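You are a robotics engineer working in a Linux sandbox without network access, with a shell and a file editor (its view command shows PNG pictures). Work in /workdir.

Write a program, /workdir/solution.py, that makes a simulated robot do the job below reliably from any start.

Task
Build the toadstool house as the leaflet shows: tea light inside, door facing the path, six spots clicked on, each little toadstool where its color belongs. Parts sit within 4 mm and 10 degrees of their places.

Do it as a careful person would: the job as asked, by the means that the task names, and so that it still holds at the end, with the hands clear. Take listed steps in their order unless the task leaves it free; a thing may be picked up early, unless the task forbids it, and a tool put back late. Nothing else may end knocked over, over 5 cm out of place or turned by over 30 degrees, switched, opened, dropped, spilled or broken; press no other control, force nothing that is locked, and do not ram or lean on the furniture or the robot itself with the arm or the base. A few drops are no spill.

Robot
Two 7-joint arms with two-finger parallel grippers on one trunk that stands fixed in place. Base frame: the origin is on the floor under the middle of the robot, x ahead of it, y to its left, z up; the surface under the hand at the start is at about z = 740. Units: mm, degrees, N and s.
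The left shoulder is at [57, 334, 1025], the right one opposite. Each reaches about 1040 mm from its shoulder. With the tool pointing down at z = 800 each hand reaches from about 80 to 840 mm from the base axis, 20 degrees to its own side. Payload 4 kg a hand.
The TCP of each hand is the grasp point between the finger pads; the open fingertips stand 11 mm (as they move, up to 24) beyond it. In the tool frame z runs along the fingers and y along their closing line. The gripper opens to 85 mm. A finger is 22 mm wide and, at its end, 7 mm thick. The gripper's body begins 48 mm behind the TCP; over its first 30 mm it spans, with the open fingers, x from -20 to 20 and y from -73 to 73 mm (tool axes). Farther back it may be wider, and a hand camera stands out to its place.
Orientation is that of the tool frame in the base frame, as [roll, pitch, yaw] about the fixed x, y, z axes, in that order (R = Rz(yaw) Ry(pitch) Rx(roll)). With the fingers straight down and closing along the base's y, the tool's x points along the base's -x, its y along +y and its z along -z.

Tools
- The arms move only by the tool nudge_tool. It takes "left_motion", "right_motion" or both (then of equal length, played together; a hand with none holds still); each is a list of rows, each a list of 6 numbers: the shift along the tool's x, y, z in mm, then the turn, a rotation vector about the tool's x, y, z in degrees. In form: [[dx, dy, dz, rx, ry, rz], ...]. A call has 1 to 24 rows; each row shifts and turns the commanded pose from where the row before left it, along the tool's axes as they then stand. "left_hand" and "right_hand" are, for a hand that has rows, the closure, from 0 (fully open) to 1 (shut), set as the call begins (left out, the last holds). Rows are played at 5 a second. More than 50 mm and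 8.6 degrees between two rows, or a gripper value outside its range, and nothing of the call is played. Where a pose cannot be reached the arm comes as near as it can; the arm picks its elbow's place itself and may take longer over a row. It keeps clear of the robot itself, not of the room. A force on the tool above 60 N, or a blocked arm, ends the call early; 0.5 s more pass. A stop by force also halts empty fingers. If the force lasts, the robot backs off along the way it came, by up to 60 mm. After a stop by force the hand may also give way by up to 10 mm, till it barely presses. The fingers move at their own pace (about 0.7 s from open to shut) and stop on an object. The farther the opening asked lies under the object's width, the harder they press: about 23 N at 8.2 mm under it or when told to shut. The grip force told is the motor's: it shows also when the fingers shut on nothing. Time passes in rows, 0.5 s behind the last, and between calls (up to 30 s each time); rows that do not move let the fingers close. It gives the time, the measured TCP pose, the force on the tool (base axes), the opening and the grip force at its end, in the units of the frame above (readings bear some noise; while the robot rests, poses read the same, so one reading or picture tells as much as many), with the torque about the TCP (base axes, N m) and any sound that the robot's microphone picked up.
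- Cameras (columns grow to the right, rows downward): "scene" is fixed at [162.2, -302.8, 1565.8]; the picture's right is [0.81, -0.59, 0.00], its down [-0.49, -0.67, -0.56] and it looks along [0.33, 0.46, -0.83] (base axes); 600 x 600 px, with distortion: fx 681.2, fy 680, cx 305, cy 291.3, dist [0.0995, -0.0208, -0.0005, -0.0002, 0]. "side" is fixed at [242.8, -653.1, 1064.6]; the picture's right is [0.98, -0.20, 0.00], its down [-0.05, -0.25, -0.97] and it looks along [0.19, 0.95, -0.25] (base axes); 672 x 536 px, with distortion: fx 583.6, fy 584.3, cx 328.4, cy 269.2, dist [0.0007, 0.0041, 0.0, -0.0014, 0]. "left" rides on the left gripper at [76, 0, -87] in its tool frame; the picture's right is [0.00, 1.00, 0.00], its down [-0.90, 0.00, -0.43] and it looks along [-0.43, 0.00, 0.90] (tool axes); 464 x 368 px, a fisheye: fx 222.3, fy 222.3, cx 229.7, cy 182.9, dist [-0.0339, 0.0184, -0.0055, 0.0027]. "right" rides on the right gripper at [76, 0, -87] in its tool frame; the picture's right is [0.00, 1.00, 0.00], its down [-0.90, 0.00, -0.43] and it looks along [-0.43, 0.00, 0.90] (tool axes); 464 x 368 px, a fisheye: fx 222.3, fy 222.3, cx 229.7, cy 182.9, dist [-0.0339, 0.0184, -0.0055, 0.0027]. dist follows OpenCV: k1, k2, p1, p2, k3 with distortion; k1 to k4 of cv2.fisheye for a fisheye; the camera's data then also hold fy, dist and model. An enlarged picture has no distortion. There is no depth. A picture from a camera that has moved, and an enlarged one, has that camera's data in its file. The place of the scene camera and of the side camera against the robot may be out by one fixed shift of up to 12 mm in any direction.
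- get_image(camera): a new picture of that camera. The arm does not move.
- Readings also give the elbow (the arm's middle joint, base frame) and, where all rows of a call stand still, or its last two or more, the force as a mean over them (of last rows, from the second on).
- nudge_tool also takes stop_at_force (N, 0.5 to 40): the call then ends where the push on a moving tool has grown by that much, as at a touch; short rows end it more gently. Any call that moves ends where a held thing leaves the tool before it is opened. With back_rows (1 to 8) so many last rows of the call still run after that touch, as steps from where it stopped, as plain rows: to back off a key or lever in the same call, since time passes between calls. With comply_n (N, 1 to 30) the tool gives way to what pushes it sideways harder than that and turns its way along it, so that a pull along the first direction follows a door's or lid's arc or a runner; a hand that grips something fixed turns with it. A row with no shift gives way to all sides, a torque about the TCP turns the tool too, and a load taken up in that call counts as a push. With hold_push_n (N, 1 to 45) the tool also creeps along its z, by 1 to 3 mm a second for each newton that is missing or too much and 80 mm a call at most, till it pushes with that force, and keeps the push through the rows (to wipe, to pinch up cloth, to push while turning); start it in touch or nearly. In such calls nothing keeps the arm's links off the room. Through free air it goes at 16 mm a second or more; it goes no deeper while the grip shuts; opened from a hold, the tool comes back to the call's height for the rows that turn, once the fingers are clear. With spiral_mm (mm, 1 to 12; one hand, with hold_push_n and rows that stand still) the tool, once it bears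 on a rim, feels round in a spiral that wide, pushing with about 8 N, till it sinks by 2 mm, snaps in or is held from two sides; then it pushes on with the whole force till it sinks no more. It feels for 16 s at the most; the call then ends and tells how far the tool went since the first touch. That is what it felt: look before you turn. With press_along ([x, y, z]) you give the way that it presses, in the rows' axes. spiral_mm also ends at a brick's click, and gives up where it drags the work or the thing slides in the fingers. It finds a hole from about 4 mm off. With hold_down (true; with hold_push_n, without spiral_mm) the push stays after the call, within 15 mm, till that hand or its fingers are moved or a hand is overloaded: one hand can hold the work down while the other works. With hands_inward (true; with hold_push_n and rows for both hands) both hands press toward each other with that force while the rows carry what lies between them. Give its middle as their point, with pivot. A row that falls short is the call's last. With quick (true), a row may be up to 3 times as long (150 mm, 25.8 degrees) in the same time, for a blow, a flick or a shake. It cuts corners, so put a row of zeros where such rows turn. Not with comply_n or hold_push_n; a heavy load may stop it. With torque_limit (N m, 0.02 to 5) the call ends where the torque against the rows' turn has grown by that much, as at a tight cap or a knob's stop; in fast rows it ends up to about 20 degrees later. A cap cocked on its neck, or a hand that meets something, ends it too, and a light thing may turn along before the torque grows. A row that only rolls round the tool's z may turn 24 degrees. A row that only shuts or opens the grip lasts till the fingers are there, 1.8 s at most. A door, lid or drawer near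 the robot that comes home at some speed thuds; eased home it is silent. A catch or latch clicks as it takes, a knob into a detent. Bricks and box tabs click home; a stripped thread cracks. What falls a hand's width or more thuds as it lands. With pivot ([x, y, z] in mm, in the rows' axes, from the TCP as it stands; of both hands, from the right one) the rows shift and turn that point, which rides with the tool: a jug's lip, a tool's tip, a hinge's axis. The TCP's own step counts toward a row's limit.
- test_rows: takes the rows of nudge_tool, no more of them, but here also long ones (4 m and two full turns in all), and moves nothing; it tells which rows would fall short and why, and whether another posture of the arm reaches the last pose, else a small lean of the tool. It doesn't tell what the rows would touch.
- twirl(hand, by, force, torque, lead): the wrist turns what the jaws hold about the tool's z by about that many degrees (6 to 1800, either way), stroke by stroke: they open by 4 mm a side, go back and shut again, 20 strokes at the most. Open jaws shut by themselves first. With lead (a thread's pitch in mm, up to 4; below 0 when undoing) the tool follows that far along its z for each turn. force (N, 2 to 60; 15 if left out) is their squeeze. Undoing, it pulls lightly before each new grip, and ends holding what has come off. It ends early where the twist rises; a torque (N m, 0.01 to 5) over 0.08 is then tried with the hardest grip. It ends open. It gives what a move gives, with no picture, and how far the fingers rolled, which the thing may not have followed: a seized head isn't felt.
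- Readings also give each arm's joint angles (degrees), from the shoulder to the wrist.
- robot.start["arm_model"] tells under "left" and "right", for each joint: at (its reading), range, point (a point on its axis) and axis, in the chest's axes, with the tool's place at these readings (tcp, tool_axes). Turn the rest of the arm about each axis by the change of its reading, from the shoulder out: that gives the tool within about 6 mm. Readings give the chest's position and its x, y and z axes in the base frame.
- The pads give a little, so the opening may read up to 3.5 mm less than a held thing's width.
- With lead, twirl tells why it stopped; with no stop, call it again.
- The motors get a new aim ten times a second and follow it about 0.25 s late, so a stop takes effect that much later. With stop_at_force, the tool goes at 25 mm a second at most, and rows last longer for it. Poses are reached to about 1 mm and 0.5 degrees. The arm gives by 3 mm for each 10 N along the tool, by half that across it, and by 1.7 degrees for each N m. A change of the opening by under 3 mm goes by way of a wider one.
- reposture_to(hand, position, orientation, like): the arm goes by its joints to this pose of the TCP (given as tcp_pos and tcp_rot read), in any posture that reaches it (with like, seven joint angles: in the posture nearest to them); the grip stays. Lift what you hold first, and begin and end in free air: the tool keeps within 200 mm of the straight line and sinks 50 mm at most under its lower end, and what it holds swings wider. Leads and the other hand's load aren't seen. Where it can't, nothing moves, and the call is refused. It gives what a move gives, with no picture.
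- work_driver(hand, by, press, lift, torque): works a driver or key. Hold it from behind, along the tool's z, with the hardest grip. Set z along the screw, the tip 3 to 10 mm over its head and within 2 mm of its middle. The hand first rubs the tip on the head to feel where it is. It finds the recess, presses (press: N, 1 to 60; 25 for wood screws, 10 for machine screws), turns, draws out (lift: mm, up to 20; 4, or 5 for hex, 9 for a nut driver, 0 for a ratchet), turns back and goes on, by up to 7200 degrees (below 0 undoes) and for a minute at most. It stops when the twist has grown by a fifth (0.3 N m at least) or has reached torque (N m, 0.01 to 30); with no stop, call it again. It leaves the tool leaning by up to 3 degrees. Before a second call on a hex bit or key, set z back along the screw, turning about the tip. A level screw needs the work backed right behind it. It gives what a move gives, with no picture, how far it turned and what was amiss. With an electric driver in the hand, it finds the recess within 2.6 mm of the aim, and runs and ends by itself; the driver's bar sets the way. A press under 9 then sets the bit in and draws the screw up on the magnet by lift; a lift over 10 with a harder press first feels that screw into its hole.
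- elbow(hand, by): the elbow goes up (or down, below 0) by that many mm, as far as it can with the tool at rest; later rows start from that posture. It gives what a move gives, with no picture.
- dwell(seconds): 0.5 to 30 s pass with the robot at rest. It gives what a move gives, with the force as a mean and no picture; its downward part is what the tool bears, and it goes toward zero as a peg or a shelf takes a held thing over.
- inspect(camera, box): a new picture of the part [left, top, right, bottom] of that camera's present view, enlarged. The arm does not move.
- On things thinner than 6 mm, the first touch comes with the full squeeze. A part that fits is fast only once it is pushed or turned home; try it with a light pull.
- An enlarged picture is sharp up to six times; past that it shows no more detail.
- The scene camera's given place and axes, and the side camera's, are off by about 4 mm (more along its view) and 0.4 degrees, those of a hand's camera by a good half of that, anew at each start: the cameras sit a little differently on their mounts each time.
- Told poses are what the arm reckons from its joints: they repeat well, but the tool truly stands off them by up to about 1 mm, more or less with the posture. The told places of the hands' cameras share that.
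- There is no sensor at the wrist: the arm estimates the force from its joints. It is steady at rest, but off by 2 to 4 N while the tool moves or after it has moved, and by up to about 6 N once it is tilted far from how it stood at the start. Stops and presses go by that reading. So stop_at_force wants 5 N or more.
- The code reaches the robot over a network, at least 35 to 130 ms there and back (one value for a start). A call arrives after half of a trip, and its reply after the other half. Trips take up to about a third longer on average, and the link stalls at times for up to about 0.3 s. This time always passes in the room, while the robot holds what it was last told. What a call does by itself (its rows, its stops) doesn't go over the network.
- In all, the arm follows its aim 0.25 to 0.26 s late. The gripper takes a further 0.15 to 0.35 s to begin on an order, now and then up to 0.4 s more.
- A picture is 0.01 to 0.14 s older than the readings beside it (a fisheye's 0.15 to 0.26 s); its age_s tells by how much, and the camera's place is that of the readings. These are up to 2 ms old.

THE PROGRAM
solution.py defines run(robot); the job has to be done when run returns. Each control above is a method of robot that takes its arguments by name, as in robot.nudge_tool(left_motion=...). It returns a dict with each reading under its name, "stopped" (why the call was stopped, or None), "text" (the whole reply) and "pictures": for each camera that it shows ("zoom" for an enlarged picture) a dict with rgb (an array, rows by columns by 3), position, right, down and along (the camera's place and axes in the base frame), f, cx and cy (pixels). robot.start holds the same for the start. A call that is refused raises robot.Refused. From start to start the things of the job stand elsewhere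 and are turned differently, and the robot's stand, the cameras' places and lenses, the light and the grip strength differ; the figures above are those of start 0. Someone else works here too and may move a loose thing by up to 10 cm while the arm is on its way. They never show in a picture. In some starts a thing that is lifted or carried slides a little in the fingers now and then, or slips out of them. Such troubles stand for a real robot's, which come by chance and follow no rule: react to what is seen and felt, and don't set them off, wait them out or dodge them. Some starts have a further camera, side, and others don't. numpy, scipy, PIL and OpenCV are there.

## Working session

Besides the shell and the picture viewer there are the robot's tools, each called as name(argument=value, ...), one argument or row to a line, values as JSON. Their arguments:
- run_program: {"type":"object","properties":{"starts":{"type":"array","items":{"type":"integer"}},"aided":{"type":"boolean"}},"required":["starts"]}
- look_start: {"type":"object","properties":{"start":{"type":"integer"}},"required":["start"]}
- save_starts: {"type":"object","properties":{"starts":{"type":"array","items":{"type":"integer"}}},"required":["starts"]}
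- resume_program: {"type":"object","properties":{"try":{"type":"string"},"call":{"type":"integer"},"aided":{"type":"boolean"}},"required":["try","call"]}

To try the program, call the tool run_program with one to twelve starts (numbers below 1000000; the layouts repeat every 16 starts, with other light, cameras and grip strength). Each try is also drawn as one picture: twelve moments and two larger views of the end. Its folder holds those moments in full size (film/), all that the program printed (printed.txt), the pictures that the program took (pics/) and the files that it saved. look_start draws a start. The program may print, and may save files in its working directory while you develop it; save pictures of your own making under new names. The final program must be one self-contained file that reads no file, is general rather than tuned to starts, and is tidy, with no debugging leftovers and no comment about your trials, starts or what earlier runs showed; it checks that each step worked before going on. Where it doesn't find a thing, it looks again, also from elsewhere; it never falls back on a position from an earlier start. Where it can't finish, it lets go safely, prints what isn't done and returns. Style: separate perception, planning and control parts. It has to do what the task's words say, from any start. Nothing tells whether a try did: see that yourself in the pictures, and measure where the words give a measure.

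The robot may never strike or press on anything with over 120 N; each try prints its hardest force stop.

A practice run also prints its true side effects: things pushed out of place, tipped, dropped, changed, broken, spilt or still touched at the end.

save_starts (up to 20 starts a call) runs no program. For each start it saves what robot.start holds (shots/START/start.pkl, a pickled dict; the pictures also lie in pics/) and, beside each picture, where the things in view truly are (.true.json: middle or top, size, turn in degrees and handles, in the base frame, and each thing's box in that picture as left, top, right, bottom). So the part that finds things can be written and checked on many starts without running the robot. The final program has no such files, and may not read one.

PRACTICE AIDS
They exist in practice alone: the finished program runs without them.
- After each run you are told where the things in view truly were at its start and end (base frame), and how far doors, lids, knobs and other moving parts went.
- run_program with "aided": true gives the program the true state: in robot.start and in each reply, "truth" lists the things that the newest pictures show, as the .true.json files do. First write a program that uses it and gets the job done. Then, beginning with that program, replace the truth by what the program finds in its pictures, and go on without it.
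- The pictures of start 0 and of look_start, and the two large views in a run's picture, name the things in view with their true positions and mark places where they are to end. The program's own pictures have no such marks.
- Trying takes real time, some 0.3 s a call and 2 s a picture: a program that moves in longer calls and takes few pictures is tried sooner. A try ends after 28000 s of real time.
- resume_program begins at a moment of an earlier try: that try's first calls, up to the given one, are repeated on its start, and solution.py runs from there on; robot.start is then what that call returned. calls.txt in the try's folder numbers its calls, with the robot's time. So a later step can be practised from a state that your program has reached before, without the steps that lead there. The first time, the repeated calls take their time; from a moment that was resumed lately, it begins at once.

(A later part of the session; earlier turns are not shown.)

View /tmp/o.png

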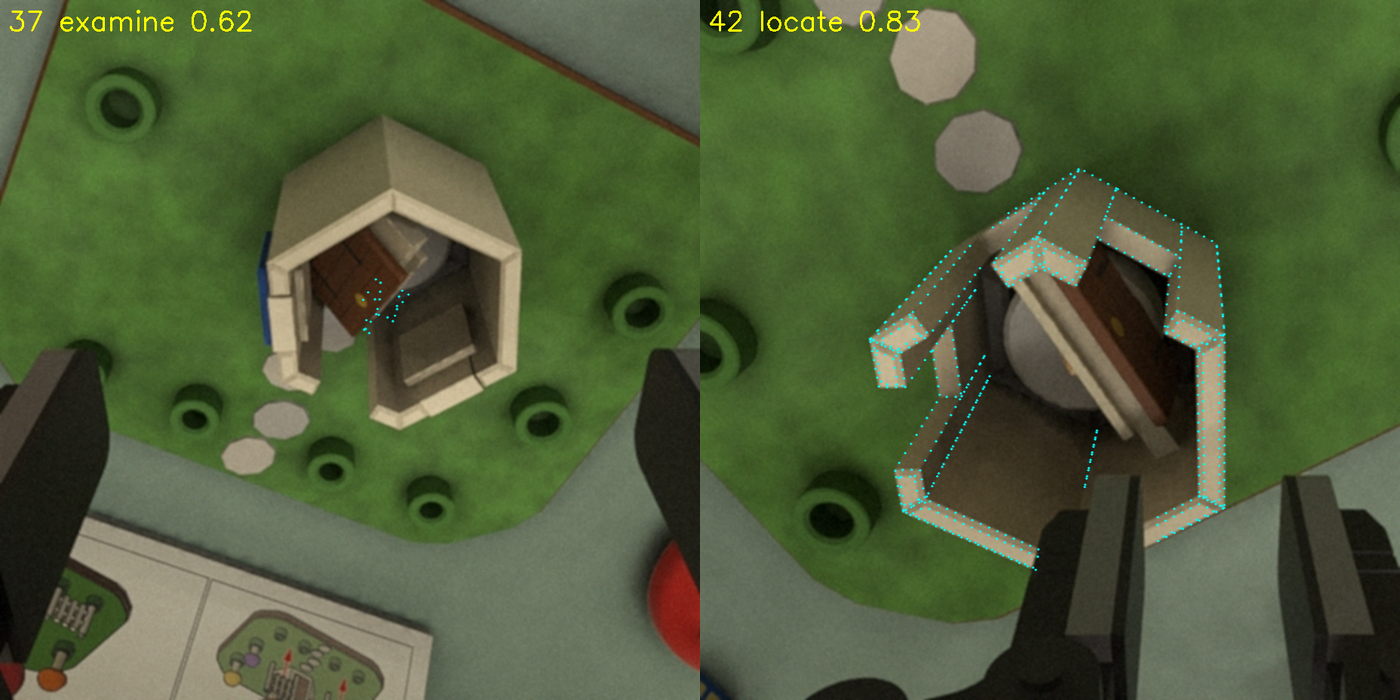

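```bash
cd /workdir && sed -n '525,640p' runs/025_start258/log.txt | cut -c1-230 | grep -v "^[0-9]* c[0-9]* *left \[" | head -120; tail -5 runs/025_start258/printed.txt
```

```text
3595 c572    PRESS False [ 0.34  0.19 37.56] 
3595 c572 SETDOWN False
3605 c573    l 19 {} [482.3 318.6 781.1] J [ -1  38  -2 110   2  33  -3] w 12.0 F [-1.1 -1.6  0.4] chain [ 0.5 -0.6 -2.1] [-0.4 -0.1  0.2]
3605 c573       err [ 0.47 -0.63 -2.09] 0.42
3614 c574    fit74 load window sup 0.63 n 163 [-0.85 -0.71 -0.07] [-0.15  1.21 -0.67]
3630 c575    l 1 {} [482.8 319.3 781.3] J [  0  38  -2 109   3  34  -3] w 12.0 F [ 0.7 -1.6 -0.5] chain [ 1.1 -0.3 -1.9] [-0.   0.  -0.2]
3630 c575       err [ 0.9  -0.01 -0.84] 0.38
3634 c576    l 7 {'stop_at_force': 6} [482.4 319.4 768.7] J [  0  40  -2 110   3  32  -3] w 12.0 F [-0.2  1.3  0.1] stopped: stopped in row 7 (left hand): TOUCH chain [0. 0. 0.] [0. 0. 0.]
3637 c577    l 4 {'left_hand': 0.78} [482.5 319.4 768.7] J [  0  40  -2 110   3  32  -3] w 18.8 F [-0.8  0.9  0. ] chain [0.1 0.  0. ] [0. 0. 0.]
3640 c578    l 6 {} [483.1 318.8 828.8] J [  0  33  -2 107   2  41  -2] w 18.8 F [-0.3 -0.9 -0.4] chain [ 0.7 -0.5  0.1] [0. 0. 0.]
3646 c580    l 5 {'left_hand': 0.67} [480.2 320.5 828.5] J [ -1  32  -2 109   2  40  -3] w 28.0 F [-0.2  0.6  0.1] chain [0.6 0.2 0.3] [-0.   0.3 -0. ]
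3648 c581    fit75 locate window True q 0.95 rest 0 [481.34 320.06 756.57] [1.34 0.06 0.07] 0.8
3650 c582 take window left cost 16 (w12 g0 tilt 0/0 open 16/5) to [542.96  82.11 781.1 ]
3652 c583    l 3 {'left_hand': 0.67} [481.  320.2 803. ] J [ -1  35  -2 110   2  35  -2] w 28.0 F [-0.9 -0.6  1.3] chain [ 0.  -0.  -0.2] [-0.1  0.1 -0.1]
3655 c584    l 8 {'stop_at_force': 8.0} [481.1 320.4 767.7] J [  0  39  -2 111   2  30  -2] w 28.0 F [ 0.7 -0.4  1.1] chain [-0.   0.2 -0.6] [-0.   0.1 -0.2]
3659 c585    l 4 {'left_hand': 1.0} [481.5 320.4 768.5] J [  0  39  -2 111   2  30  -2] w 12.0 F [-1.5  1.1  1.3] chain [0.4 0.2 0.2] [-0.   0.1 -0.2]
3663 c586    l 4 {'stop_at_force': 15} [481.5 320.  783.2] J [  0  37  -2 111   2  32  -2] w 12.0 F [-2.5 -2.  -0.5] chain [ 0.4 -0.2 -0.1] [-0.1  0.1 -0.2]
3674 c587    l 20 {} [520.8  69.9 864.3] J [ 34  40   8  84  -6  56 -53] w 12.0 F [1.3 0.  0.9] chain [-0.2 -0.2 -0.6] [ 0.   0.2 -0.3]
3676 c588    fit76 anchor wall sup 0.80 n 414 [ 0.51 -0.58  0.55] [ 0.   -0.04  0.11]
3679 c589    fit77 load window sup 0.79 n 166 [-0.92 -0.81 -0.16] [ 0.07  1.25 -0.67]
3684 c590    l 6 {} [545.2  81.5 848. ] J [ 31  43   8  81  -7  57 -50] w 12.0 F [-2.3  0.7 -0.1] chain [ 0.3 -0.1 -0.5] [0.  0.3 0.1]
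3687 c591    fit78 load window sup 0.78 n 169 [-0.92 -0.83 -0.16] [-0.09  1.23 -0.65]
3690 c592    fit79 anchor wall sup 0.84 n 310 [ 0.13 -0.15  0.24] [ 0.02 -0.06 -0.03]
3692 c593    l 1 {} [545.2  81.4 848. ] J [ 31  43   8  81  -7  57 -50] w 12.0 F [-1.5  0.7 -0.2] chain [ 0.2 -0.  -0.2] [-0.1  0.2  0.2]
3701 c594    l 16 {'stop_at_force': 8.0} [545.8  80.8 818.5] J [ 31  45   7  83  -8  53 -50] w 12.0 F [-1.9  0.2  1.5] stopped: stopped in row 14 (left hand): TOUCH chain [0. 0. 0.] [-0. -0. -0.]
3706 c595    l 7 {'stop_at_force': 14} [547.   79.8 817.1] J [ 31  46   8  82  -7  53 -50] w 12.0 F [-0.7  0.4  3.7] stopped: stopped in row 7 (left hand): TOUCH chain [0. 0. 0.] [-0.  0.  0.]
3712 c596    l 8 {'stop_at_force': 15} [545.5  81.5 846.4] J [ 30  43   7  81  -7  57 -49] w 12.0 F [0.7 1.1 0.4] chain [ 0.3  0.2 -1.6] [-0.3  0.2 -0.1]
3712 c596    PRESS False [ 0.3   0.23 36.81] 
3715 c597    fit80 load window sup 0.79 n 167 [-0.9  -0.82 -0.16] [ 0.04  1.3  -0.65]
3718 c598    fit81 anchor wall sup 0.81 n 278 [0.01 0.21 0.53] [ 0.01 -0.07  0.1 ]
3720 c599    l 1 {} [545.4  81.5 846.2] J [ 30  43   7  81  -7  57 -49] w 12.0 F [-0.3  1.4  0. ] chain [ 0.1 -0.  -2.1] [-0.2  0.2 -0.3]
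3720 c599       err [ 0.14 -0.03 -2.07] 0.43
3728 c600    l 16 {'stop_at_force': 8.0} [546.   81.  818.7] J [ 30  45   7  82  -8  53 -50] w 12.0 F [-1.7 -0.6  1.7] stopped: stopped in row 14 (left hand): TOUCH chain [0. 0. 0.] [ 0. -0.  0.]
3732 c601    l 7 {'stop_at_force': 14} [546.4  80.7 818. ] J [ 31  45   7  83  -8  53 -50] w 12.0 F [-0.7  1.4  3.5] stopped: stopped in row 5 (left hand): TOUCH chain [0. 0. 0.] [ 0. -0. -0.]
3737 c602    l 8 {'stop_at_force': 15} [545.2  82.5 846.6] J [ 30  43   8  81  -7  58 -49] w 12.0 F [-1.  -1.  -0.6] chain [-0.1  1.  -1.7] [ 0.1  0.4 -0.3]
3737 c602    PRESS False [-0.06  0.97 36.73] 
3740 c603    fit82 load window sup 0.79 n 168 [-0.89 -0.83 -0.17] [ 0.03  1.33 -0.65]
3743 c604    fit83 anchor wall sup 0.74 n 274 [-0.29  0.62  0.39] [ 0.02 -0.05  0.67]
3744 c605    l 1 {} [545.6  84.7 846. ] J [ 30  43   8  81  -8  58 -50] w 12.0 F [-1.1  0.3 -1.4] chain [-0.9  1.7 -2.1] [ 0.1  0.3 -0.1]
3744 c605       err [-0.95  1.71 -2.13] 0.35
3748 c606    l 16 {'stop_at_force': 8.0} [546.8  84.2 842.6] J [ 30  44   8  81  -8  57 -50] w 12.0 F [-0.2 -1.7 -0.2] stopped: stopped in row 5 (left hand): TOUCH chain [0. 0. 0.] [ 0. -0.  0.]
3752 c607    l 15 {'stop_at_force': 14} [547.   83.2 842.6] J [ 30  44   8  80  -8  57 -50] w 12.0 F [ 0.1 -1.9 -0.8] stopped: stopped in row 5 (left hand): TOUCH chain [0. 0. 0.] [ 0. -0.  0.]
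3755 c608    l 3 {'stop_at_force': 15} [545.8  84.1 848.4] J [ 30  43   8  81  -8  58 -50] w 12.0 F [-1.3 -1.3  0.1] chain [-0.7  1.1  0.3] [-0.   0.4 -0.1]
3755 c608    PRESS False [-0.75  1.11 38.67] 
3757 c609    fit84 load window sup 0.80 n 167 [-0.87 -0.83 -0.17] [-0.01  1.38 -0.64]
3759 c610    fit85 anchor wall sup 0.82 n 291 [ 0.09 -0.18  0.14] [ 0.   -0.07  0.39]
3760 c611    l 1 {} [542.9  82.5 848.1] J [ 31  43   8  81  -8  58 -50] w 12.0 F [-0.7 -2.  -0.2] chain [-0.8  1.3  0.2] [-0.   0.3 -0. ]
3760 c611       err [-0.81  1.32  0.22] 0.31
3770 c612    l 16 {'stop_at_force': 8.0} [544.3  80.5 818.5] J [ 31  45   8  82  -8  53 -50] w 12.0 F [ 0.  -0.9  1.8] stopped: stopped in row 14 (left hand): TOUCH chain [0. 0. 0.] [-0.  0. -0.]
3775 c613    l 7 {'stop_at_force': 14} [544.2  80.8 818.2] J [ 31  45   8  83  -8  53 -51] w 12.0 F [ 0.3 -0.6  5. ] stopped: stopped in row 5 (left hand): TOUCH chain [0. 0. 0.] [-0.  0. -0.]
3781 c614    l 7 {'stop_at_force': 15} [543.2  82.3 846.7] J [ 31  43   8  81  -8  57 -51] w 12.0 F [-0.9 -0.7  1.4] chain [-0.5  1.1 -1.2] [0.1 0.  0.2]
3781 c614    PRESS False [-0.51  1.12 37.22] 
3783 c615    fit86 load window sup 0.79 n 166 [-0.87 -0.83 -0.17] [-0.03  1.31 -0.64]
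3787 c616    fit87 anchor wall sup 0.73 n 290 [-0.87  0.01  0.6 ] [ 0.07  0.01 -0.49]
3790 c617    l 1 {} [543.8  84.5 846.4] J [ 31  43   8  81  -8  57 -50] w 12.0 F [ 0.4 -0.2 -2.2] chain [ 0.1  1.4 -1.9] [0.  0.  0.3]
3790 c617       err [ 0.07  1.37 -1.94] 0.27
3794 c618    l 16 {'stop_at_force': 8.0} [543.3  83.8 842.7] J [ 31  43   8  82  -8  56 -50] w 12.0 F [ 0.4 -1.5 -1.2] stopped: stopped in row 4 (left hand): TOUCH chain [0. 0. 0.] [0. 0. 0.]
3806 c619    l 15 {'stop_at_force': 14} [546.1  81.5 817.8] J [ 31  46   8  82  -8  53 -50] w 12.0 F [-1.9 -0.6  1.4] stopped: stopped in row 14 (left hand): TOUCH chain [0. 0. 0.] [ 0. -0.  0.]
3813 c620    l 8 {'stop_at_force': 15} [544.2  83.3 848.5] J [ 31  43   8  81  -8  57 -50] w 12.0 F [-2.  -0.5 -0.4] chain [0.5 0.2 0.2] [-0.   0.1  0.2]
3813 c620    PRESS False [ 0.47  0.17 38.56] 
3815 c621    fit88 load window sup 0.80 n 165 [-0.91 -0.82 -0.17] [ 0.02  1.28 -0.65]
3816 c622    fit89 anchor wall sup 0.81 n 307 [0.23 0.56 0.21] [ 0.02 -0.07  0.13]
3819 c623    l 1 {} [544.7  81.7 847. ] J [ 31  43   8  81  -8  57 -50] w 12.0 F [ 0.  -1.  -1.2] chain [-0.6  0.2 -0.9] [0.1 0.3 0.1]
3823 c624    l 16 {'stop_at_force': 8.0} [545.7  81.3 841.3] J [ 31  44   8  81  -8  56 -50] w 12.0 F [ 0.1 -0.1  1. ] stopped: stopped in row 5 (left hand): TOUCH chain [0. 0. 0.] [ 0. -0. -0.]
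3829 c625    l 14 {'stop_at_force': 14} [545.8  80.9 841.5] J [ 31  43   8  82  -8  56 -50] w 12.0 F [-1.5  0.2  1.2] stopped: stopped in row 5 (left hand): TOUCH chain [0. 0. 0.] [-0.  0. -0.]
3832 c626    l 3 {'stop_at_force': 15} [545.2  82.4 847. ] J [ 31  43   8  81  -8  58 -50] w 12.0 F [-0.4  0.  -0.2] chain [-0.1  0.9 -0.9] [0.2 0.3 0. ]
3832 c626    PRESS False [-0.06  0.86 37.45] 
3832 c626 SETDOWN False
3844 c627    l 19 {} [480.2 320.  782.9] J [  1  38  -1 109   1  35  -2] w 12.0 F [-0.2 -0.9  0.7] chain [-1.1  0.8 -0.3] [0.2 0.4 0.1]
3844 c627       err [-1.09  0.75 -0.34] 0.50
3846 c628    fit90 load window sup 0.77 n 162 [-0.76 -0.75 -0.1 ] [-0.12  0.28 -0.66]
3850 c629    l 1 {} [480.4 320.1 783.7] J [  0  38  -1 110   1  33  -1] w 12.0 F [ 0.6 -0.7  1.7] chain [-1.1  1.2  0.5] [-0.1  0.6 -0.3]
3855 c630    l 8 {'stop_at_force': 6} [480.3 320.1 768.5] J [  0  39  -1 110   2  31  -2] w 12.0 F [-0.6  1.5  1.7] stopped: stopped in row 7 (left hand): TOUCH chain [0. 0. 0.] [-0. -0. -0.]
3859 c631    l 4 {'left_hand': 0.78} [480.4 320.1 768.5] J [  0  39  -1 110   1  31  -2] w 18.8 F [-1.8  1.2  1.5] chain [0.1 0.  0. ] [-0.   0.   0.5]
3862 c632    l 6 {} [480.7 320.  828.5] J [  0  32  -2 108   1  40  -2] w 18.8 F [-1.5 -1.  -0.8] chain [ 0.4 -0.1 -0. ] [-0.1  0.   0.5]
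3868 c634    l 5 {'left_hand': 0.67} [480.4 319.8 828.7] J [  1  32  -1 109   1  39  -2] w 28.0 F [-0.8  0.2 -1.4] chain [ 0.6 -0.3  0.4] [ 0.1 -0.2  0.3]
3870 c635    fit91 locate window True q 0.90 rest 0 [479.92 320.61 756.78] [-0.08  0.61  0.28] 0.5
3872 c636 take window left cost 16 (w12 g0 tilt 0/0 open 16/5) to [543.16  82.76 781.1 ]
3874 c637    l 3 {'left_hand': 0.67} [480.3 320.2 803.6] J [  1  35  -1 110   1  35  -2] w 28.0 F [-1.8 -0.9  0. ] chain [ 0.7 -0.6  0.2] [ 0.2 -0.3  0.2]
3878 c638    l 9 {'stop_at_force': 8.0} [479.5 320.3 768. ] J [  1  39  -1 112   2  29  -2] w 28.0 F [-1.8 -0.5  2. ] chain [ 0.1 -0.6 -0.4] [ 0.4 -0.2  0.2]
3882 c639    l 4 {'left_hand': 1.0} [479.5 320.3 768. ] J [  1  39  -1 112   2  29  -2] w 12.0 F [-0.6 -0.7  1.8] chain [ 0.1 -0.6 -0.4] [ 0.4 -0.2  0.2]
3886 c640    l 5 {'stop_at_force': 15} [479.7 320.  783.2] J [  1  37  -1 111   2  32  -2] w 12.0 F [-0.6 -0.2  0.4] chain [ 0.3 -0.9 -0.2] [ 0.3 -0.2  0.2]
3902 c641    l 20 {} [520.4  69.9 863.6] J [ 35  40  10  85  -7  56 -54] w 6.4 F [ 0.7 -1.7  0.5] chain [ 0.6 -0.3 -0.7] [ 0.1 -0.1  0.3]
3902 c642 Traceback (most recent call last):
  File "solution.py", line 2613, in run
    try: b.work()
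         ~~~~~~^^
  File "solution.py", line 2449, in work
    spent[task] += self.attempt(*task)
                   ~~~~~~~~~~~~^^^^^^^
  File "solution.py", line 2427, in attempt
    task(*arguments)
    ~~~~^^^^^^^^^^^^
  File "solution.py", line 2500, in g
    r = f(*a, **k)
  File "solution.py", line 2500, in g
    r = f(*a, **k)
  File "solution.py", line 2368, in build
    if not any(self.advance(step, thing) for thing in sorted(self.world.loose(step.kind), key=handicap)):
           ~~~^^^^^^^^^^^^^^^^^^^^^^^^^^^^^^^^^^^^^^^^^^^^^^^^^^^^^^^^^^^^^^^^^^^^^^^^^^^^^^^^^^^^^^^^^^
  File "solution.py", line 2368, in <genexpr>
    if not any(self.advance(step, thing) for thing in sorted(self.world.loose(step.kind), key=handicap)):
    if time.time() - _T0 > 3900: raise TimeoutError("dev time cap")
                                 ^^^^^^^^^^^^^^^^^^^^^^^^^^^^^^^^^^
TimeoutError: dev time cap

time 3902 calls 642
```

```bash
cd /workdir && grep -n -B14 "did not get hold of the spot" runs/025_start251/log.txt runs/025_start254/log.txt runs/021*/log.txt -h | cut -c1-230; cat exp/st.py
```

```text
336-2592 c394       left [-0.48 -0.88  5.21] 0.34
337-2592 c394    PRESS True [-0.48 -0.88  0.31] 
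338-2596 c395    l 4 {'left_hand': 0.63} [626.5 182.1 873. ] J [-10  59 -59  68  49  77 -75] w 32.0 F [-0.1  0.7 -0.5] chain [-0. -0. -0.] [-0. -0. -0.]
339-2599 c396    l 6 {} [627.  182.4 933. ] J [-10  55 -61  63  46  84 -72] w 32.0 F [-0.7  0.5  0.7] chain [0.6 0.2 0. ] [0.  0.  0.1]
340-2601 c397    fit51 seated roof sup 0.91 n 362 [-0.28 -1.38  1.92] [-0.06  0.1  -0.16]
341-2601 c397 STEP 6 spot
342-2612 c399    l 11 {'left_hand': 0.59} [436.9 259.6 826.5] J [-33  53 -71 114  59  61 -53] w 35.2 F [-0.3  0.3 -0.5] chain [0.4 0.5 0.3] [-0.2  0.1  0.2]
343-2614 c400    fit52 locate spot True q 0.99 rest 0 [438.6  265.56 746.17] [ 1.84  6.53 -0.18] 0.9
344-2617 c401 take spot left cost 5 (w19 g0 tilt 0/0 open 16/6) to [627.6 146.3 845.1]
345-2619 c402    l 3 {'left_hand': 0.59} [439.  265.4 801.8] J [-32  55 -68 116  63  58 -54] w 35.2 F [-0.5  0.7  0.1] chain [ 0.6 -0.1  0.8] [-0.2  0.2  0. ]
346-2624 c403    l 9 {'stop_at_force': 8.0} [438.4 265.6 765.6] J [-30  58 -64 117  69  55 -59] w 35.2 F [ 0.2  0.9 -0.4] chain [ 0.1  0.  -0.2] [ 0.2 -0.1 -0. ]
347-2628 c404    l 4 {'left_hand': 1.0} [438.4 265.5 765.7] J [-30  58 -64 117  69  55 -59] w 0.0 F [-0.4  1.3 -0.1] chain [ 0.1 -0.1 -0.1] [ 0.2 -0.1 -0. ]
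348-2632 c405    l 4 {'left_hand': 0.59} [438.4 265.5 765.7] J [-30  58 -64 117  69  55 -59] w 34.9 F [-0.4  1.3 -0.1] chain [ 0.1 -0.1 -0.1] [ 0.2 -0.1 -0. ]
349-2635 c406    l 6 {} [439.  265.8 825.9] J [-33  53 -71 115  60  61 -53] w 34.9 F [ 0.3  0.1 -0.9] chain [0.8 0.3 0.1] [ 0.2 -0.1 -0. ]
350:2635 c406 SETBACK the fingers did not get hold of the spot
--
168-1175 c187       left [ 0.1  -0.07  4.5 ] 0.18
169-1175 c187    PRESS True [ 0.1  -0.07 -0.4 ] 
170-1179 c188    l 4 {'left_hand': 0.63} [575.3 327.7 871.4] J [-1 37 -1 87  1 55  2] w 32.1 F [ 0.6 -1.2 -0.6] chain [ 0.  -0.   0.1] [-0. -0. -0.]
171-1182 c189    l 6 {} [575.7 327.9 930.8] J [-1 33 -1 82  0 64  3] w 32.1 F [ 0.  -0.4 -0.4] chain [ 0.4  0.1 -0.5] [-0. -0. -0.]
172-1184 c190    fit36 seated roof sup 0.92 n 357 [-0.18  0.33 -0.81] [-0.05  0.16  0.2 ]
173-1184 c190 STEP 6 spot
174-1193 c192    l 14 {'left_hand': 0.59} [371.9  47.6 826.4] J [ 41  32  -2 109   1  39 -44] w 35.1 F [-1.2 -1.2 -0.9] chain [0.9 0.2 0.3] [-0.   0.1  0.2]
175-1195 c193    fit37 locate spot True q 0.98 rest 0 [372.    47.92 745.57] [ 0.8   0.4  -0.43] 1.8
176-1196 c194 take spot left cost 8 (w19 g4 tilt 0/0 open 16/6) to [612.41 325.92 845.1 ]
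177-1199 c195    l 3 {'left_hand': 0.59} [371.8  48.2 800.8] J [ 40  35  -2 110   2  35 -42] w 35.1 F [ 0.4 -0.2 -0.5] chain [ 0.2  0.4 -0.5] [-0.1  0.1  0.2]
178-1202 c196    l 8 {'stop_at_force': 8.0} [371.7  48.  766.2] J [ 41  39  -2 111   2  29 -42] w 35.1 F [-1.  -0.9 -1.4] chain [ 0.   0.2 -0.2] [-0.1  0.2  0.2]
179-1207 c197    l 4 {'left_hand': 1.0} [371.7  48.  766.2] J [ 41  39  -2 111   2  29 -42] w 0.0 F [-1.  -0.8 -1.8] chain [ 0.   0.2 -0.2] [-0.1  0.2  0.2]
180-1211 c198    l 4 {'left_hand': 0.59} [371.7  48.  766.2] J [ 41  39  -2 111   2  29 -42] w 34.8 F [-1.  -0.7 -1.5] chain [ 0.   0.2 -0.2] [-0.1  0.2  0.2]
181-1214 c199    l 6 {} [372.4  47.4 826.8] J [ 40  32  -2 109   1  39 -42] w 34.8 F [ 1.7  0.3 -1.7] chain [ 0.8 -0.3  0.4] [-0.1  0.2  0.2]
182:1214 c199 SETBACK the fingers did not get hold of the spot
--
55-1080 c77    l 7 {'stop_at_force': 8.0} [711.3 208.2 870.5] J [ -8  60 -49  59  46  70 -29] w 25.6 F [-1.3  1.2  6.7] chain [-0.3  0.4  6.3] [-0.2 -0.3 -0.5]
56-1080 c77    PRESS True [ 0.63  0.36 -0.33] 
57-1083 c78    l 4 {'left_hand': 0.63} [711.3 208.2 870.5] J [ -8  60 -49  59  46  70 -29] w 32.0 F [-0.7  0.7  1.6] chain [-0.3  0.4  6.3] [-0.2 -0.2 -0.5]
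58-1085 c79    l 6 {} [710.3 207.4 925.6] J [ -7  56 -49  54  43  77 -27] w 32.0 F [-0.4 -0.4 -0.2] chain [-1.4 -0.2  1.4] [-0.2 -0.2 -0.6]
59-1087 c80    fit10 seated roof sup 0.94 n 345 [ 0.34  0.58 -0.27] [-0.04  0.22 -0.03]
60-1087 c80 STEP 6 spot
61-1095 c82    l 14 {'left_hand': 0.59} [377.8 107.5 825.8] J [ -2  43 -56 114  48  49 -51] w 34.9 F [ 0.4 -0.4  1. ] chain [-1.1  1.4  1.2] [-0.5 -0.2 -0.4]
62-1098 c83    fit11 locate spot True q 0.98 rest 0 [376.99 107.49 745.67] [-0.3  -0.72 -0.44] 6.8
63-1099 c84 take spot left cost 15 (w19 g0 tilt 0/0 open 16/6) to [708.33 170.58 845.1 ]
64-1102 c85    l 4 {'left_hand': 0.59} [377.5 106.8 800.6] J [  0  46 -53 115  52  47 -48] w 34.9 F [-0.9  1.3  0.8] chain [-0.9  1.1  1.4] [-0.2 -0.  -0.2]
65-1106 c86    l 9 {'stop_at_force': 8.0} [377.7 106.9 765.3] J [  2  50 -49 116  58  43 -53] w 34.9 F [ 0.1 -0.2 -0.1] chain [-0.6  0.9  1.1] [-0.2 -0.  -0. ]
66-1109 c87    l 4 {'left_hand': 1.0} [377.5 106.9 765.2] J [  2  50 -49 116  58  43 -53] w 0.0 F [0.6 0.2 0.4] chain [-0.8  0.9  1. ] [-0.2 -0.  -0. ]
67-1112 c88    l 4 {'left_hand': 0.59} [377.5 106.9 765.2] J [  2  50 -49 116  58  43 -53] w 34.9 F [0.8 0.2 0.6] chain [-0.8  0.9  1. ] [-0.2 -0.  -0. ]
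68-1114 c89    l 6 {} [377.6 106.7 825.3] J [ -2  44 -56 114  48  50 -45] w 34.9 F [-0.5 -0.3 -0.6] chain [-0.8  0.9  1.1] [-0.3 -0.1 -0. ]
69:1114 c89 SETBACK the fingers did not get hold of the spot
import os
exec(open('/workdir/exp/fits.py').read().split("if __name__")[0])
class FakeArm:
    def __init__(s,side,m,t):
        s.side=side; s.shoulder=np.array([57.,334. if side=='left' else -334.,1025.]); s.hand=s.aim=pose(DOWN,(330,1.6*s.shoulder[1],1050)); s.lens=Lens(m,t); s.parked=True; s.refused=[]; s.load=None; s.width=85
def state(run,n):
    s=pickle.load(open(glob.glob(f'/workdir/runs/{run}'+('' if os.path.isdir('/workdir/runs/'+run) else '*')+f'/state{n}.pkl')[0],'rb')); W=World(740); W.clutter=s['clutter']
    W.things=[Thing(KINDS[n],*r) for n,*r in s['things']]
    return W,[FakeArm(side,a[0],a[1]) for side,a in zip(('left','right'),s['arms'])]
def sweep(run,n): return [unpack(v) for v in pickle.load(open(glob.glob(f'/workdir/runs/{run}*/sweep{n}.pkl')[0],'rb'))]
def hmap(W,path='/tmp/h.png'):
    o=Obstacles(W); im=cv2.applyColorMap(np.clip((o.layers[1]-739)*3,0,255).astype(np.uint8)[::-1,::-1].copy(),cv2.COLORMAP_TURBO); cv2.imwrite(path,im); return im[...,::-1]
def near_views(V,p,n=4): return sorted([v for v in V if v.inside(v.project(p))],key=lambda v:np.abs(v.project(p)-v.size/2).max())[:n]
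def d(p): return p and (p.arm.side,round(p.cost),p.grasp.width,round(p.grasp.cost),float(p.opening),int(angle_between(p.taking[:3,2],-Z)),int(angle_between(p.leaving[:3,2],-Z)),p.retreat.round())
def why(A,o,t,n=8):
    R=[]; ev=o.near_eaves(t.middle)
    for g in grasps_of(t.kind):
        H=equivalents(t.kind,t.frame)@g.hand; c=np.min([pose_costs(a,H,.15) for a in A],0); ok=(angle_between(H[:,:3,2],-Z)<68)&(np.abs(H[:,2,1])<.6)
        P,room=hand_points(g.width,g.width+5)
        for k in np.flatnonzero(ok):
            pl=apply(H[k],P); cells=o.cells(pl); tops=o.layers[1][cells]
            if ev: tops=np.where(pl[:,2]<o.roof[2,3]+3.5,o.layers_under_roof[1][cells],tops)
            need=tops+room-pl[:,2]; j=need.argmax()
            R.append((round(float(need[j]),1),g.width,round(g.cost),round(float(c[k])) if np.isfinite(c[k]) else None,int(angle_between(H[k,:3,2],-Z)),round(float(H[k,2,1]),2),P[j].round(),round(float(tops[j]))))
    for w in sorted({r[1] for r in R}):
        for r in sorted([r for r in R if r[1]==w],key=lambda r:r[0])[:n]: print(r)
def world_of_examine(D):
    W=World(740); W.clutter=D['clutter'].astype(float); W.things=[Thing(KINDS[n],*r) for n,*r in D['things']]; return W
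def first_world(run):
    W,A=state(run,min(int(f.split('state')[-1][:-4]) for f in glob.glob(f'/workdir/runs/{run}*/state*.pkl'))); V=sweep(run,42)
    for v in V:
        a=min(A,key=lambda a:np.linalg.norm(a.lens.mount[:3,3]-v.lens.mount[:3,3])+1000*((v.hand[1,3]>100)!=(a.side=='left'))); v.lens=a.lens
    return W,A,V
```

```bash
cd /workdir && sed -n 1,215p src/e_plan.py; tail -4 runs/025_start258/calls.txt | cut -c1-1500; ls runs/025_start258/film
```

```text
# =============================================================================
# Planning: reach, room, grasps and paths
# =============================================================================

UPPER_ARM, FOREARM, WRIST_TO_TCP = 421.0, 314.0, 309.5
DOWN = np.diag([1.0, -1.0, -1.0])       # fingers down, the camera on the far side


def orientation(heading, lean=(0, 0)):
    """The hand with its camera side toward the heading, then leant by a level rotation vector."""
    return turn((*lean, 0)) @ turn(Z * heading) @ DOWN


def heading_and_lean(frame):
    lean = turn_vector(turn_onto(-Z, frame[:3, 2]))
    return yaw_of(turn(-lean) @ frame[:3, :3]), lean[:2]


def posture(shoulder, hands):
    """With the elbow up: the distance from shoulder to wrist, the wrist's bend and its roll."""
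    along, camera_side = hands[..., :3, 2], hands[..., :3, 0]
    to_wrist = hands[..., :3, 3] - WRIST_TO_TCP * along - shoulder
    distance = np.linalg.norm(to_wrist, axis=-1, keepdims=True)
    line = to_wrist / distance
    ahead = (UPPER_ARM ** 2 - FOREARM ** 2 + distance ** 2) / (2 * distance)
    elbow = ahead * line + np.sqrt((UPPER_ARM ** 2 - ahead ** 2).clip(0)) * unit(Z - line * line[..., 2:])
    forearm = unit(to_wrist - elbow)
    outer = unit(forearm - along * np.sum(forearm * along, -1, keepdims=True))
    side = np.where(np.sum(outer * np.cross(along, np.cross(line, Z)), -1) > 0, -1, 1)
    outer = outer * side[..., None]
    roll = np.arctan2(-np.sum(np.cross(outer, camera_side) * along, -1), np.sum(outer * camera_side, -1))
    return distance[..., 0], side * angle_between(forearm, along), np.degrees(roll)


def reach_cost(shoulder, hands):
    """How awkward these poses are for an arm; infinite where it cannot take them."""
    distance, bend, roll = posture(shoulder, hands)
    wrist = hands[..., :3, 3] - WRIST_TO_TCP * hands[..., :3, 2]
    cost = (0.2 * (distance - 660).clip(0) + 0.1 * (380 - distance).clip(0) + 0.25 * (22 - bend).clip(0)
            + 0.02 * np.abs(roll) + 0.2 * (np.abs(roll) - 115).clip(0)
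            + 0.03 * (-np.sign(shoulder[1]) * wrist[..., 1]).clip(0))
    able = (distance < 724) & (distance > 230) & (np.abs(bend) < 108) & (np.abs(roll) < 160) & (wrist[..., 0] > 170)
    return np.where(able, cost, np.inf)


def straight_path(shoulder, start, goal, mm=40.0, degrees=8.0):
    """Poses along a straight line; the hand turns the way that keeps its roll in range."""
    def unwound(hand):
        heading, lean = heading_and_lean(hand)
        outward = hand[:3, 3] - WRIST_TO_TCP * hand[:3, 2] - shoulder
        expected = np.degrees(np.arctan2(outward[1], outward[0])) + posture(shoulder, hand)[2]
        return np.r_[hand[:3, 3], expected + wrap(heading - expected), lean]

    first, last = unwound(start), unwound(goal)
    if np.linalg.norm(turn_vector(inverse(start) @ goal)) < 15:
        last[3] = first[3] + wrap(last[3] - first[3])
    change = last - first
    turning = np.hypot(change[3], np.linalg.norm(change[4:]))
    steps = int(max(np.linalg.norm(change[:3]) / mm, turning / degrees)) + 1
    return [pose(orientation(v[3], v[4:]), v[:3]) for v in np.linspace(first, last, steps + 1)]


@functools.lru_cache(128)
def hand_points(opening, widest):
    """Points that cover the hand, and how much room each wants under it."""
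    points, room = [], []
    for box in hand_boxes(opening, widest):
        pad = box[2][1] > fingertip(opening) - 10
        spacing = 3 if pad else 6 if box[2][1] > -70 else 12
        axes = [np.linspace(low, high, int((high - low) / spacing) + 2) for low, high in box]
        grid = np.stack(np.meshgrid(*axes, indexing="ij"), -1)
        shell = np.ones(grid.shape[:3], bool)
        shell[1:-1, 1:-1, 1:-1] = False
        points.append(grid[shell])
        room.append(np.full(shell.sum(), 1.1 if pad else 4.0))
    return np.vstack(points), np.concatenate(room)


def lowest(hands, points):
    """For each pose the height of the lowest of the points (hand frame)."""
    return (points @ hands[:, 2, :3].T).min(0) + hands[:, 2, 3]


class Obstacles:
    """The height of everything on the table, mm by mm, grown sideways by three margins."""
    MARGINS = (1, 3, 8)

    def __init__(self, world, *without):
        self.table, self.edge, self.clutter = world.table, world.edge, world.clutter
        self.bodies = world.bodies(None, None, *without)
        self.limit = np.array(self.clutter.shape) * int(MAP_STEP) - 1
        self.roof = next((thing.frame for thing in world.of(ROOF) if thing.built), None)
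        unbuilt = [kind for kind in PARTS if sum(thing.built for thing in world.of(kind)) < kind.count]
        tallest = max((kind.shape.corners[:, 2].max() for kind in unbuilt), default=0)
        self.cruise = world.table + tallest + 8         # over any loose part, wherever it has been put
        self.layers = self.layers_of(self.bodies)

    def layers_of(self, bodies):
        heights = np.kron(self.clutter + self.table, np.ones((int(MAP_STEP),) * 2)).astype(np.float32)
        for shape, frame in bodies:
            points = apply(frame, shape.skin).astype(np.float32)
            np.maximum.at(heights, self.cells(points), points[:, 2])
        return {margin: cv2.dilate(heights, cv2.getStructuringElement(cv2.MORPH_ELLIPSE, (2 * margin + 1,) * 2))
                for margin in self.MARGINS}

    def layers_under_roof(self):
        return self.layers_of([body for body in self.bodies if body[1][2, 3] < self.roof[2, 3] - 1])

    def cells(self, points):
        cells = np.clip((points[..., :2] - FIELD[0] + 0.5).astype(int), 0, self.limit)
        return cells[..., 0], cells[..., 1]

    def height_at(self, xy):
        return np.clip(self.layers[8][self.cells(xy)] - self.table, 0, 100)

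    def lift_needed(self, hands, points, room, margin, eaves=False):
        """By how much each pose must rise for the points (hand frame) to have their room.

        With eaves, the space under the roof's brim counts as free.
        """
        placed = points @ np.swapaxes(hands[..., :3, :3], -1, -2) + hands[..., None, :3, 3]
        cells, z = self.cells(placed), placed[..., 2]
        tops = self.layers[margin][cells]
        if eaves and self.roof is not None:
            tops = np.where(z < self.roof[2, 3] + 3.5, self.layers_under_roof[margin][cells], tops)
        return np.max(tops + room - z, axis=-1)

    def free_places(self, radius):
        """Places on the bare table, 20 mm apart, and the room around each."""
        room = ndimage.distance_transform_edt(np.pad(np.abs(self.layers[1][::4, ::4] - self.table) < 0.5, 1))
        room = 4 * room[1:-1:5, 1:-1:5]
        cells = np.argwhere(room > radius)
        return FIELD[0] + 20.0 * cells, room[tuple(cells.T)]

    def path(self, shoulder, start, goal, points, loaded):
        """A way for the hand and its load (points in the hand's frame).

        An empty hand keeps above the loose parts, wherever they may have been put.  A load keeps
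        low and goes round rather than over, lest it fall far.
        """
        straight = np.array(straight_path(shoulder, start, goal, 12, 4))
        if loaded:
            straight[1:-1, 2, 3] = min(start[2, 3], goal[2, 3])
        hands = self.raised(straight, points, self.table if loaded else self.cruise)
        if loaded and hands[:, 2, 3].max() > max(start[2, 3], goal[2, 3]) + 15:
            across = unit(np.cross(Z, goal[:3, 3] - start[:3, 3]))
            bows = [map(shifted, straight, np.outer(np.sin(np.linspace(0, np.pi, len(straight))), depth * across))
                    for depth in (-240, -180, -120, -60, 60, 120, 180, 240)]
            ways = [hands, *[self.raised(np.array(paced([*bow], 12, 4)), points, self.table) for bow in bows]]
            hands = min(ways, key=lambda way: self.hazard(shoulder, way, points))
        return [start, hands[0], *hands, hands[-1], goal]

    def raised(self, hands, points, least):
        """A row of poses lifted, in one rise and one descent, over the obstacles and over a least height."""
        from_ends = np.minimum(*[np.linalg.norm(hands[:, :2, 3] - end[:2, 3], axis=1) for end in hands[[0, -1]]])
        lifts = np.maximum(self.lift_needed(hands, points, 12, 8), (least - lowest(hands, points)) * (from_ends > 20))
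        heights = np.maximum(hands[:, 2, 3], ndimage.maximum_filter1d(hands[:, 2, 3] + lifts, 5))
        result = hands.copy()
        result[:, 2, 3] = np.minimum(np.maximum.accumulate(heights), np.maximum.accumulate(heights[::-1])[::-1])
        return result

    def hazard(self, shoulder, hands, points):
        """What speaks against a way for a load: its length, its height, the table's edge and the arm's reach."""
        places = hands[:, :3, 3]
        risks = (1 + ((lowest(hands, points) - self.table) / 45) ** 2
                 + ((self.edge + 120 - places[:, 0]).clip(0) / 25) ** 2 + reach_cost(shoulder, hands) / 5)
        return np.sum(risks * (np.linalg.norm(np.gradient(places[:, :2], axis=0), axis=1) + 1))


@dataclass
class Grasp:
    hand: np.ndarray            # the hand's pose in the part's frame
    centre: np.ndarray          # the point between the pads, in the part's frame
    width: float
    cost: float = 0.0


@functools.lru_cache(None)
def grasps_of(kind):
    """A part's grips with every tilt, depth and offset of the hand."""
    result = []
    foot = kind.shape.corners[kind.shape.corners[:, 2] < 0.1]
    tilts = [0, *[sign * tilt for tilt in (10, 20, *range(30, 181, 15)) for sign in (1, -1)]]
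    for grip, tilt, flip in itertools.product(kind.grips, tilts, (1, -1)):
        if not grip.tilts[0] <= tilt <= grip.tilts[1] or flip < 0 and kind.symmetry % 2 == 0:
            continue
        rotation = turn(grip.across * tilt) @ np.c_[np.cross(Z, flip * grip.across), flip * grip.across, -Z]
        depths = {*(grip.depth * np.array([1, 0.75, 0.5, 0.3])), min(grip.depth, 2.2)}
        for aside, depth in itertools.product((0, 5, -5, 8, -8), depths):
            hand = pose(rotation, grip.centre - rotation @ (aside, 0, fingertip(grip.width) - depth))
            blind = kind.entry >= 10 and hidden(apply(hand, CAMERA_AT), foot, [(kind.shape, pose())]).mean() > 0.88
            shallow = 1 - depth / grip.depth
            cost = grip.cost + 0.28 * aside ** 2 + 30 * shallow ** 2 + 8 * shallow + 20 * blind
            result.append(Grasp(hand, np.array(grip.centre), grip.width, cost))
    return result


def pinches(shape, rotation):
    """Wherever a hand so turned (part's frame) can close on a part with the pads bearing opposite each other."""
    local = shape.skin[::len(shape.skin) // 2500 + 1] @ rotation
    low, high, middle = local.min(0), local.max(0), shape.middle @ rotation
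    tips = np.array(list(itertools.product(np.arange(low[0] - 6, high[0] + 6, 3.0),
                                           np.arange(low[2] + 2, min(high[2], low[2] + 36), 1.3))))
    between = (np.abs(local[:, 0] - tips[:, :1]) < 11) & (local[:, 2] < tips[:, 1:])
    contacts = []
    for side in (1, -1):
        outward = np.where(between, side * local[:, 1].astype(np.float32), np.float32(-99))
        touching = (outward > outward.max(1, keepdims=True) - 0.3).astype(np.float32)
        contacts.append(touching @ local.astype(np.float32) / touching.sum(1, keepdims=True))
    centres, spans = np.mean(contacts, 0), contacts[0] - contacts[1]
    widths, askew = spans[:, 1] + 0.3, angle_between(spans, Y)
    depths = tips[:, 1] - np.maximum(contacts[0][:, 2], contacts[1][:, 2])
    aside = np.maximum(*[np.abs(contact[:, 0] - tips[:, 0]) for contact in contacts])
    costs = 100 / depths.clip(1) + 0.28 * aside ** 2 + askew + 0.5 * np.linalg.norm(centres - middle, axis=1)
638 1428.0 s nudge_tool
639 1429.9 s nudge_tool
640 1431.5 s nudge_tool
641 1436.4 s nudge_tool
00_0s.png
01_39s.png
02_89s.png
03_136s.png
04_262s.png
05_363s.png
06_449s.png
07_644s.png
08_884s.png
09_1150s.png
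10_1290s.png
11_1436s.png
```

View /workdir/runs/025_start258/film.png

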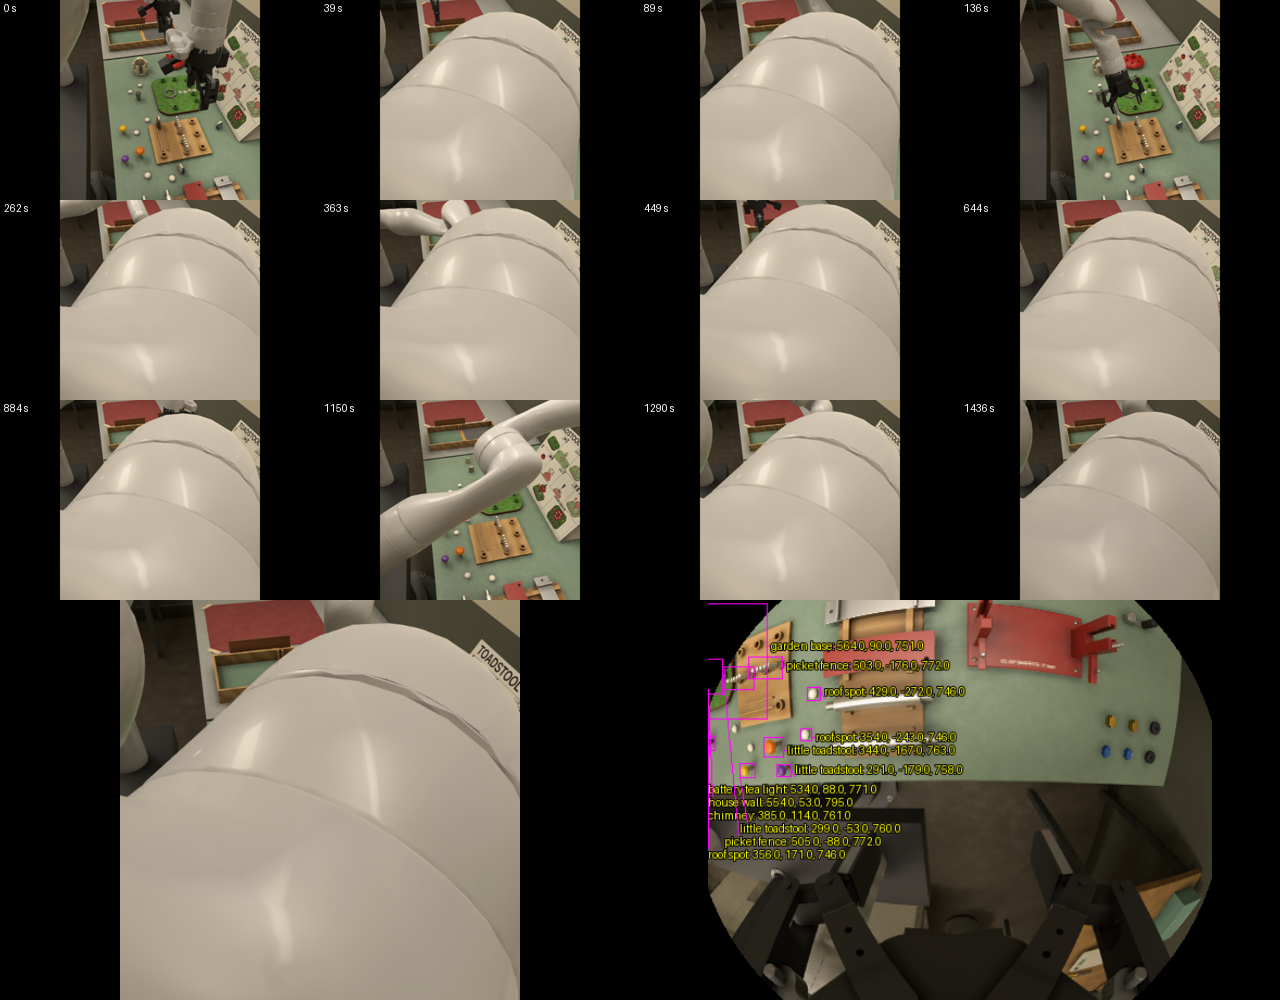

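```bash
cd /workdir && cat exp/fits.py | head -40; grep -n "examine" src/z_dev.py | head; cat exp/ed.py
```

```text
"""fits.py RUN n n n ... : overlays of logged fits -> /tmp/o.png"""
exec(open('/workdir/exp/dev.py').read())
KINDS={k.name:k for k in (BASE,RACK,*PARTS)}
def body(b): return (KINDS[b[0]].shape if isinstance(b[0],str) else hand_shape(b[0]),b[1])
def unpack(v,lens=None):
    return View(dict(rgb=cv2.imdecode(v['png'],1),f=v['f'],cx=v['centre'][0],cy=v['centre'][1]),lens or Lens(v['mount'],v['table']),v['hand'],[body(b) for b in v['screens']])
def fits(run):
    out={}
    with open(glob.glob(f'/workdir/runs/{run}*/fits.pkl')[0],'rb') as f:
        while True:
            try: d=pickle.load(f)
            except EOFError: break
            d['views']=[unpack(v) for v in d['views']]; d['others']=[body(b) for b in d['others']]; d['shape']=KINDS[d['kind']].shape if d['kind'] else None; out[d['n']]=d
    return out
def draw(d,raw=False):
    v=d['views'][0]; sc=2; im=cv2.resize(v.rgb,None,fx=sc,fy=sc,interpolation=cv2.INTER_CUBIC)
    if not raw:
        P=edge_samples(v,d['shape'],d['fit'],d['others'],1500)[0][::2]
        for p in v.project(apply(d['fit'],P)): cv2.circle(im,tuple(np.round(((p+.5)*sc-.5)*8).astype(int)),8,(0,255,255),-1,cv2.LINE_AA,3)
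    cv2.putText(im,'%d %s %.2f'%(d['n'],d['ctx'],d['support']),(10,40),0,1.2,(255,255,0),2); return im
if __name__=='__main__' and len(sys.argv)>2 and sys.argv[0].endswith('fits.py'):
    F=fits(sys.argv[1]); ims=[draw(F[int(a.rstrip('r'))],a.endswith('r')) for a in sys.argv[2:]]
    mont(ims,'/tmp/o.png',min(len(ims),3) if len(ims)!=4 else 2,520 if len(ims)>4 or len(ims)==3 else 700)
90:    LOG("   fit%d" % _N["fit"], "examine", kind.name, xy, reach, "q %.2f rest %d" % (t.quality, t.rest), t.middle, "lean %.0f" % lean_of(t.frame), "%.0fs" % (time.process_time() - t0))
92:        pickle.dump(dict(n=_N["fit"], ctx="examine", views=[_pack(v) for v in views], kind=kind.name, xy=xy, reach=reach, frame=t.frame, others=[_body(b) for b in w.bodies(xy, 200)], fit=t.frame, support=t.quality,
134:    LOG("STEP", b.steps.index(step), step.kind.name) if step else LOG("CLEAR", [(t.kind.name, t.middle.round(), round(lean_of(t.frame)), t.examined) for t in b.world.fallen()])
def sub(f,a,b):
    f='/workdir/src/'+F[f] if f in F else f; s=open(f).read(); assert s.count(a)==1,(f,a,s.count(a)); open(f,'w').write(s.replace(a,b))
def between(f,a,b,new):
    f='/workdir/src/'+F[f] if f in F else f; s=open(f).read(); assert s.count(a)==1,(f,a,s.count(a)); i=s.index(a); j=s.index(b,i) if b else len(s); open(f,'w').write(s[:i]+new+s[j:])
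import os
F={n[0]:n for n in os.listdir('/workdir/src') if n.endswith('.py')}
```

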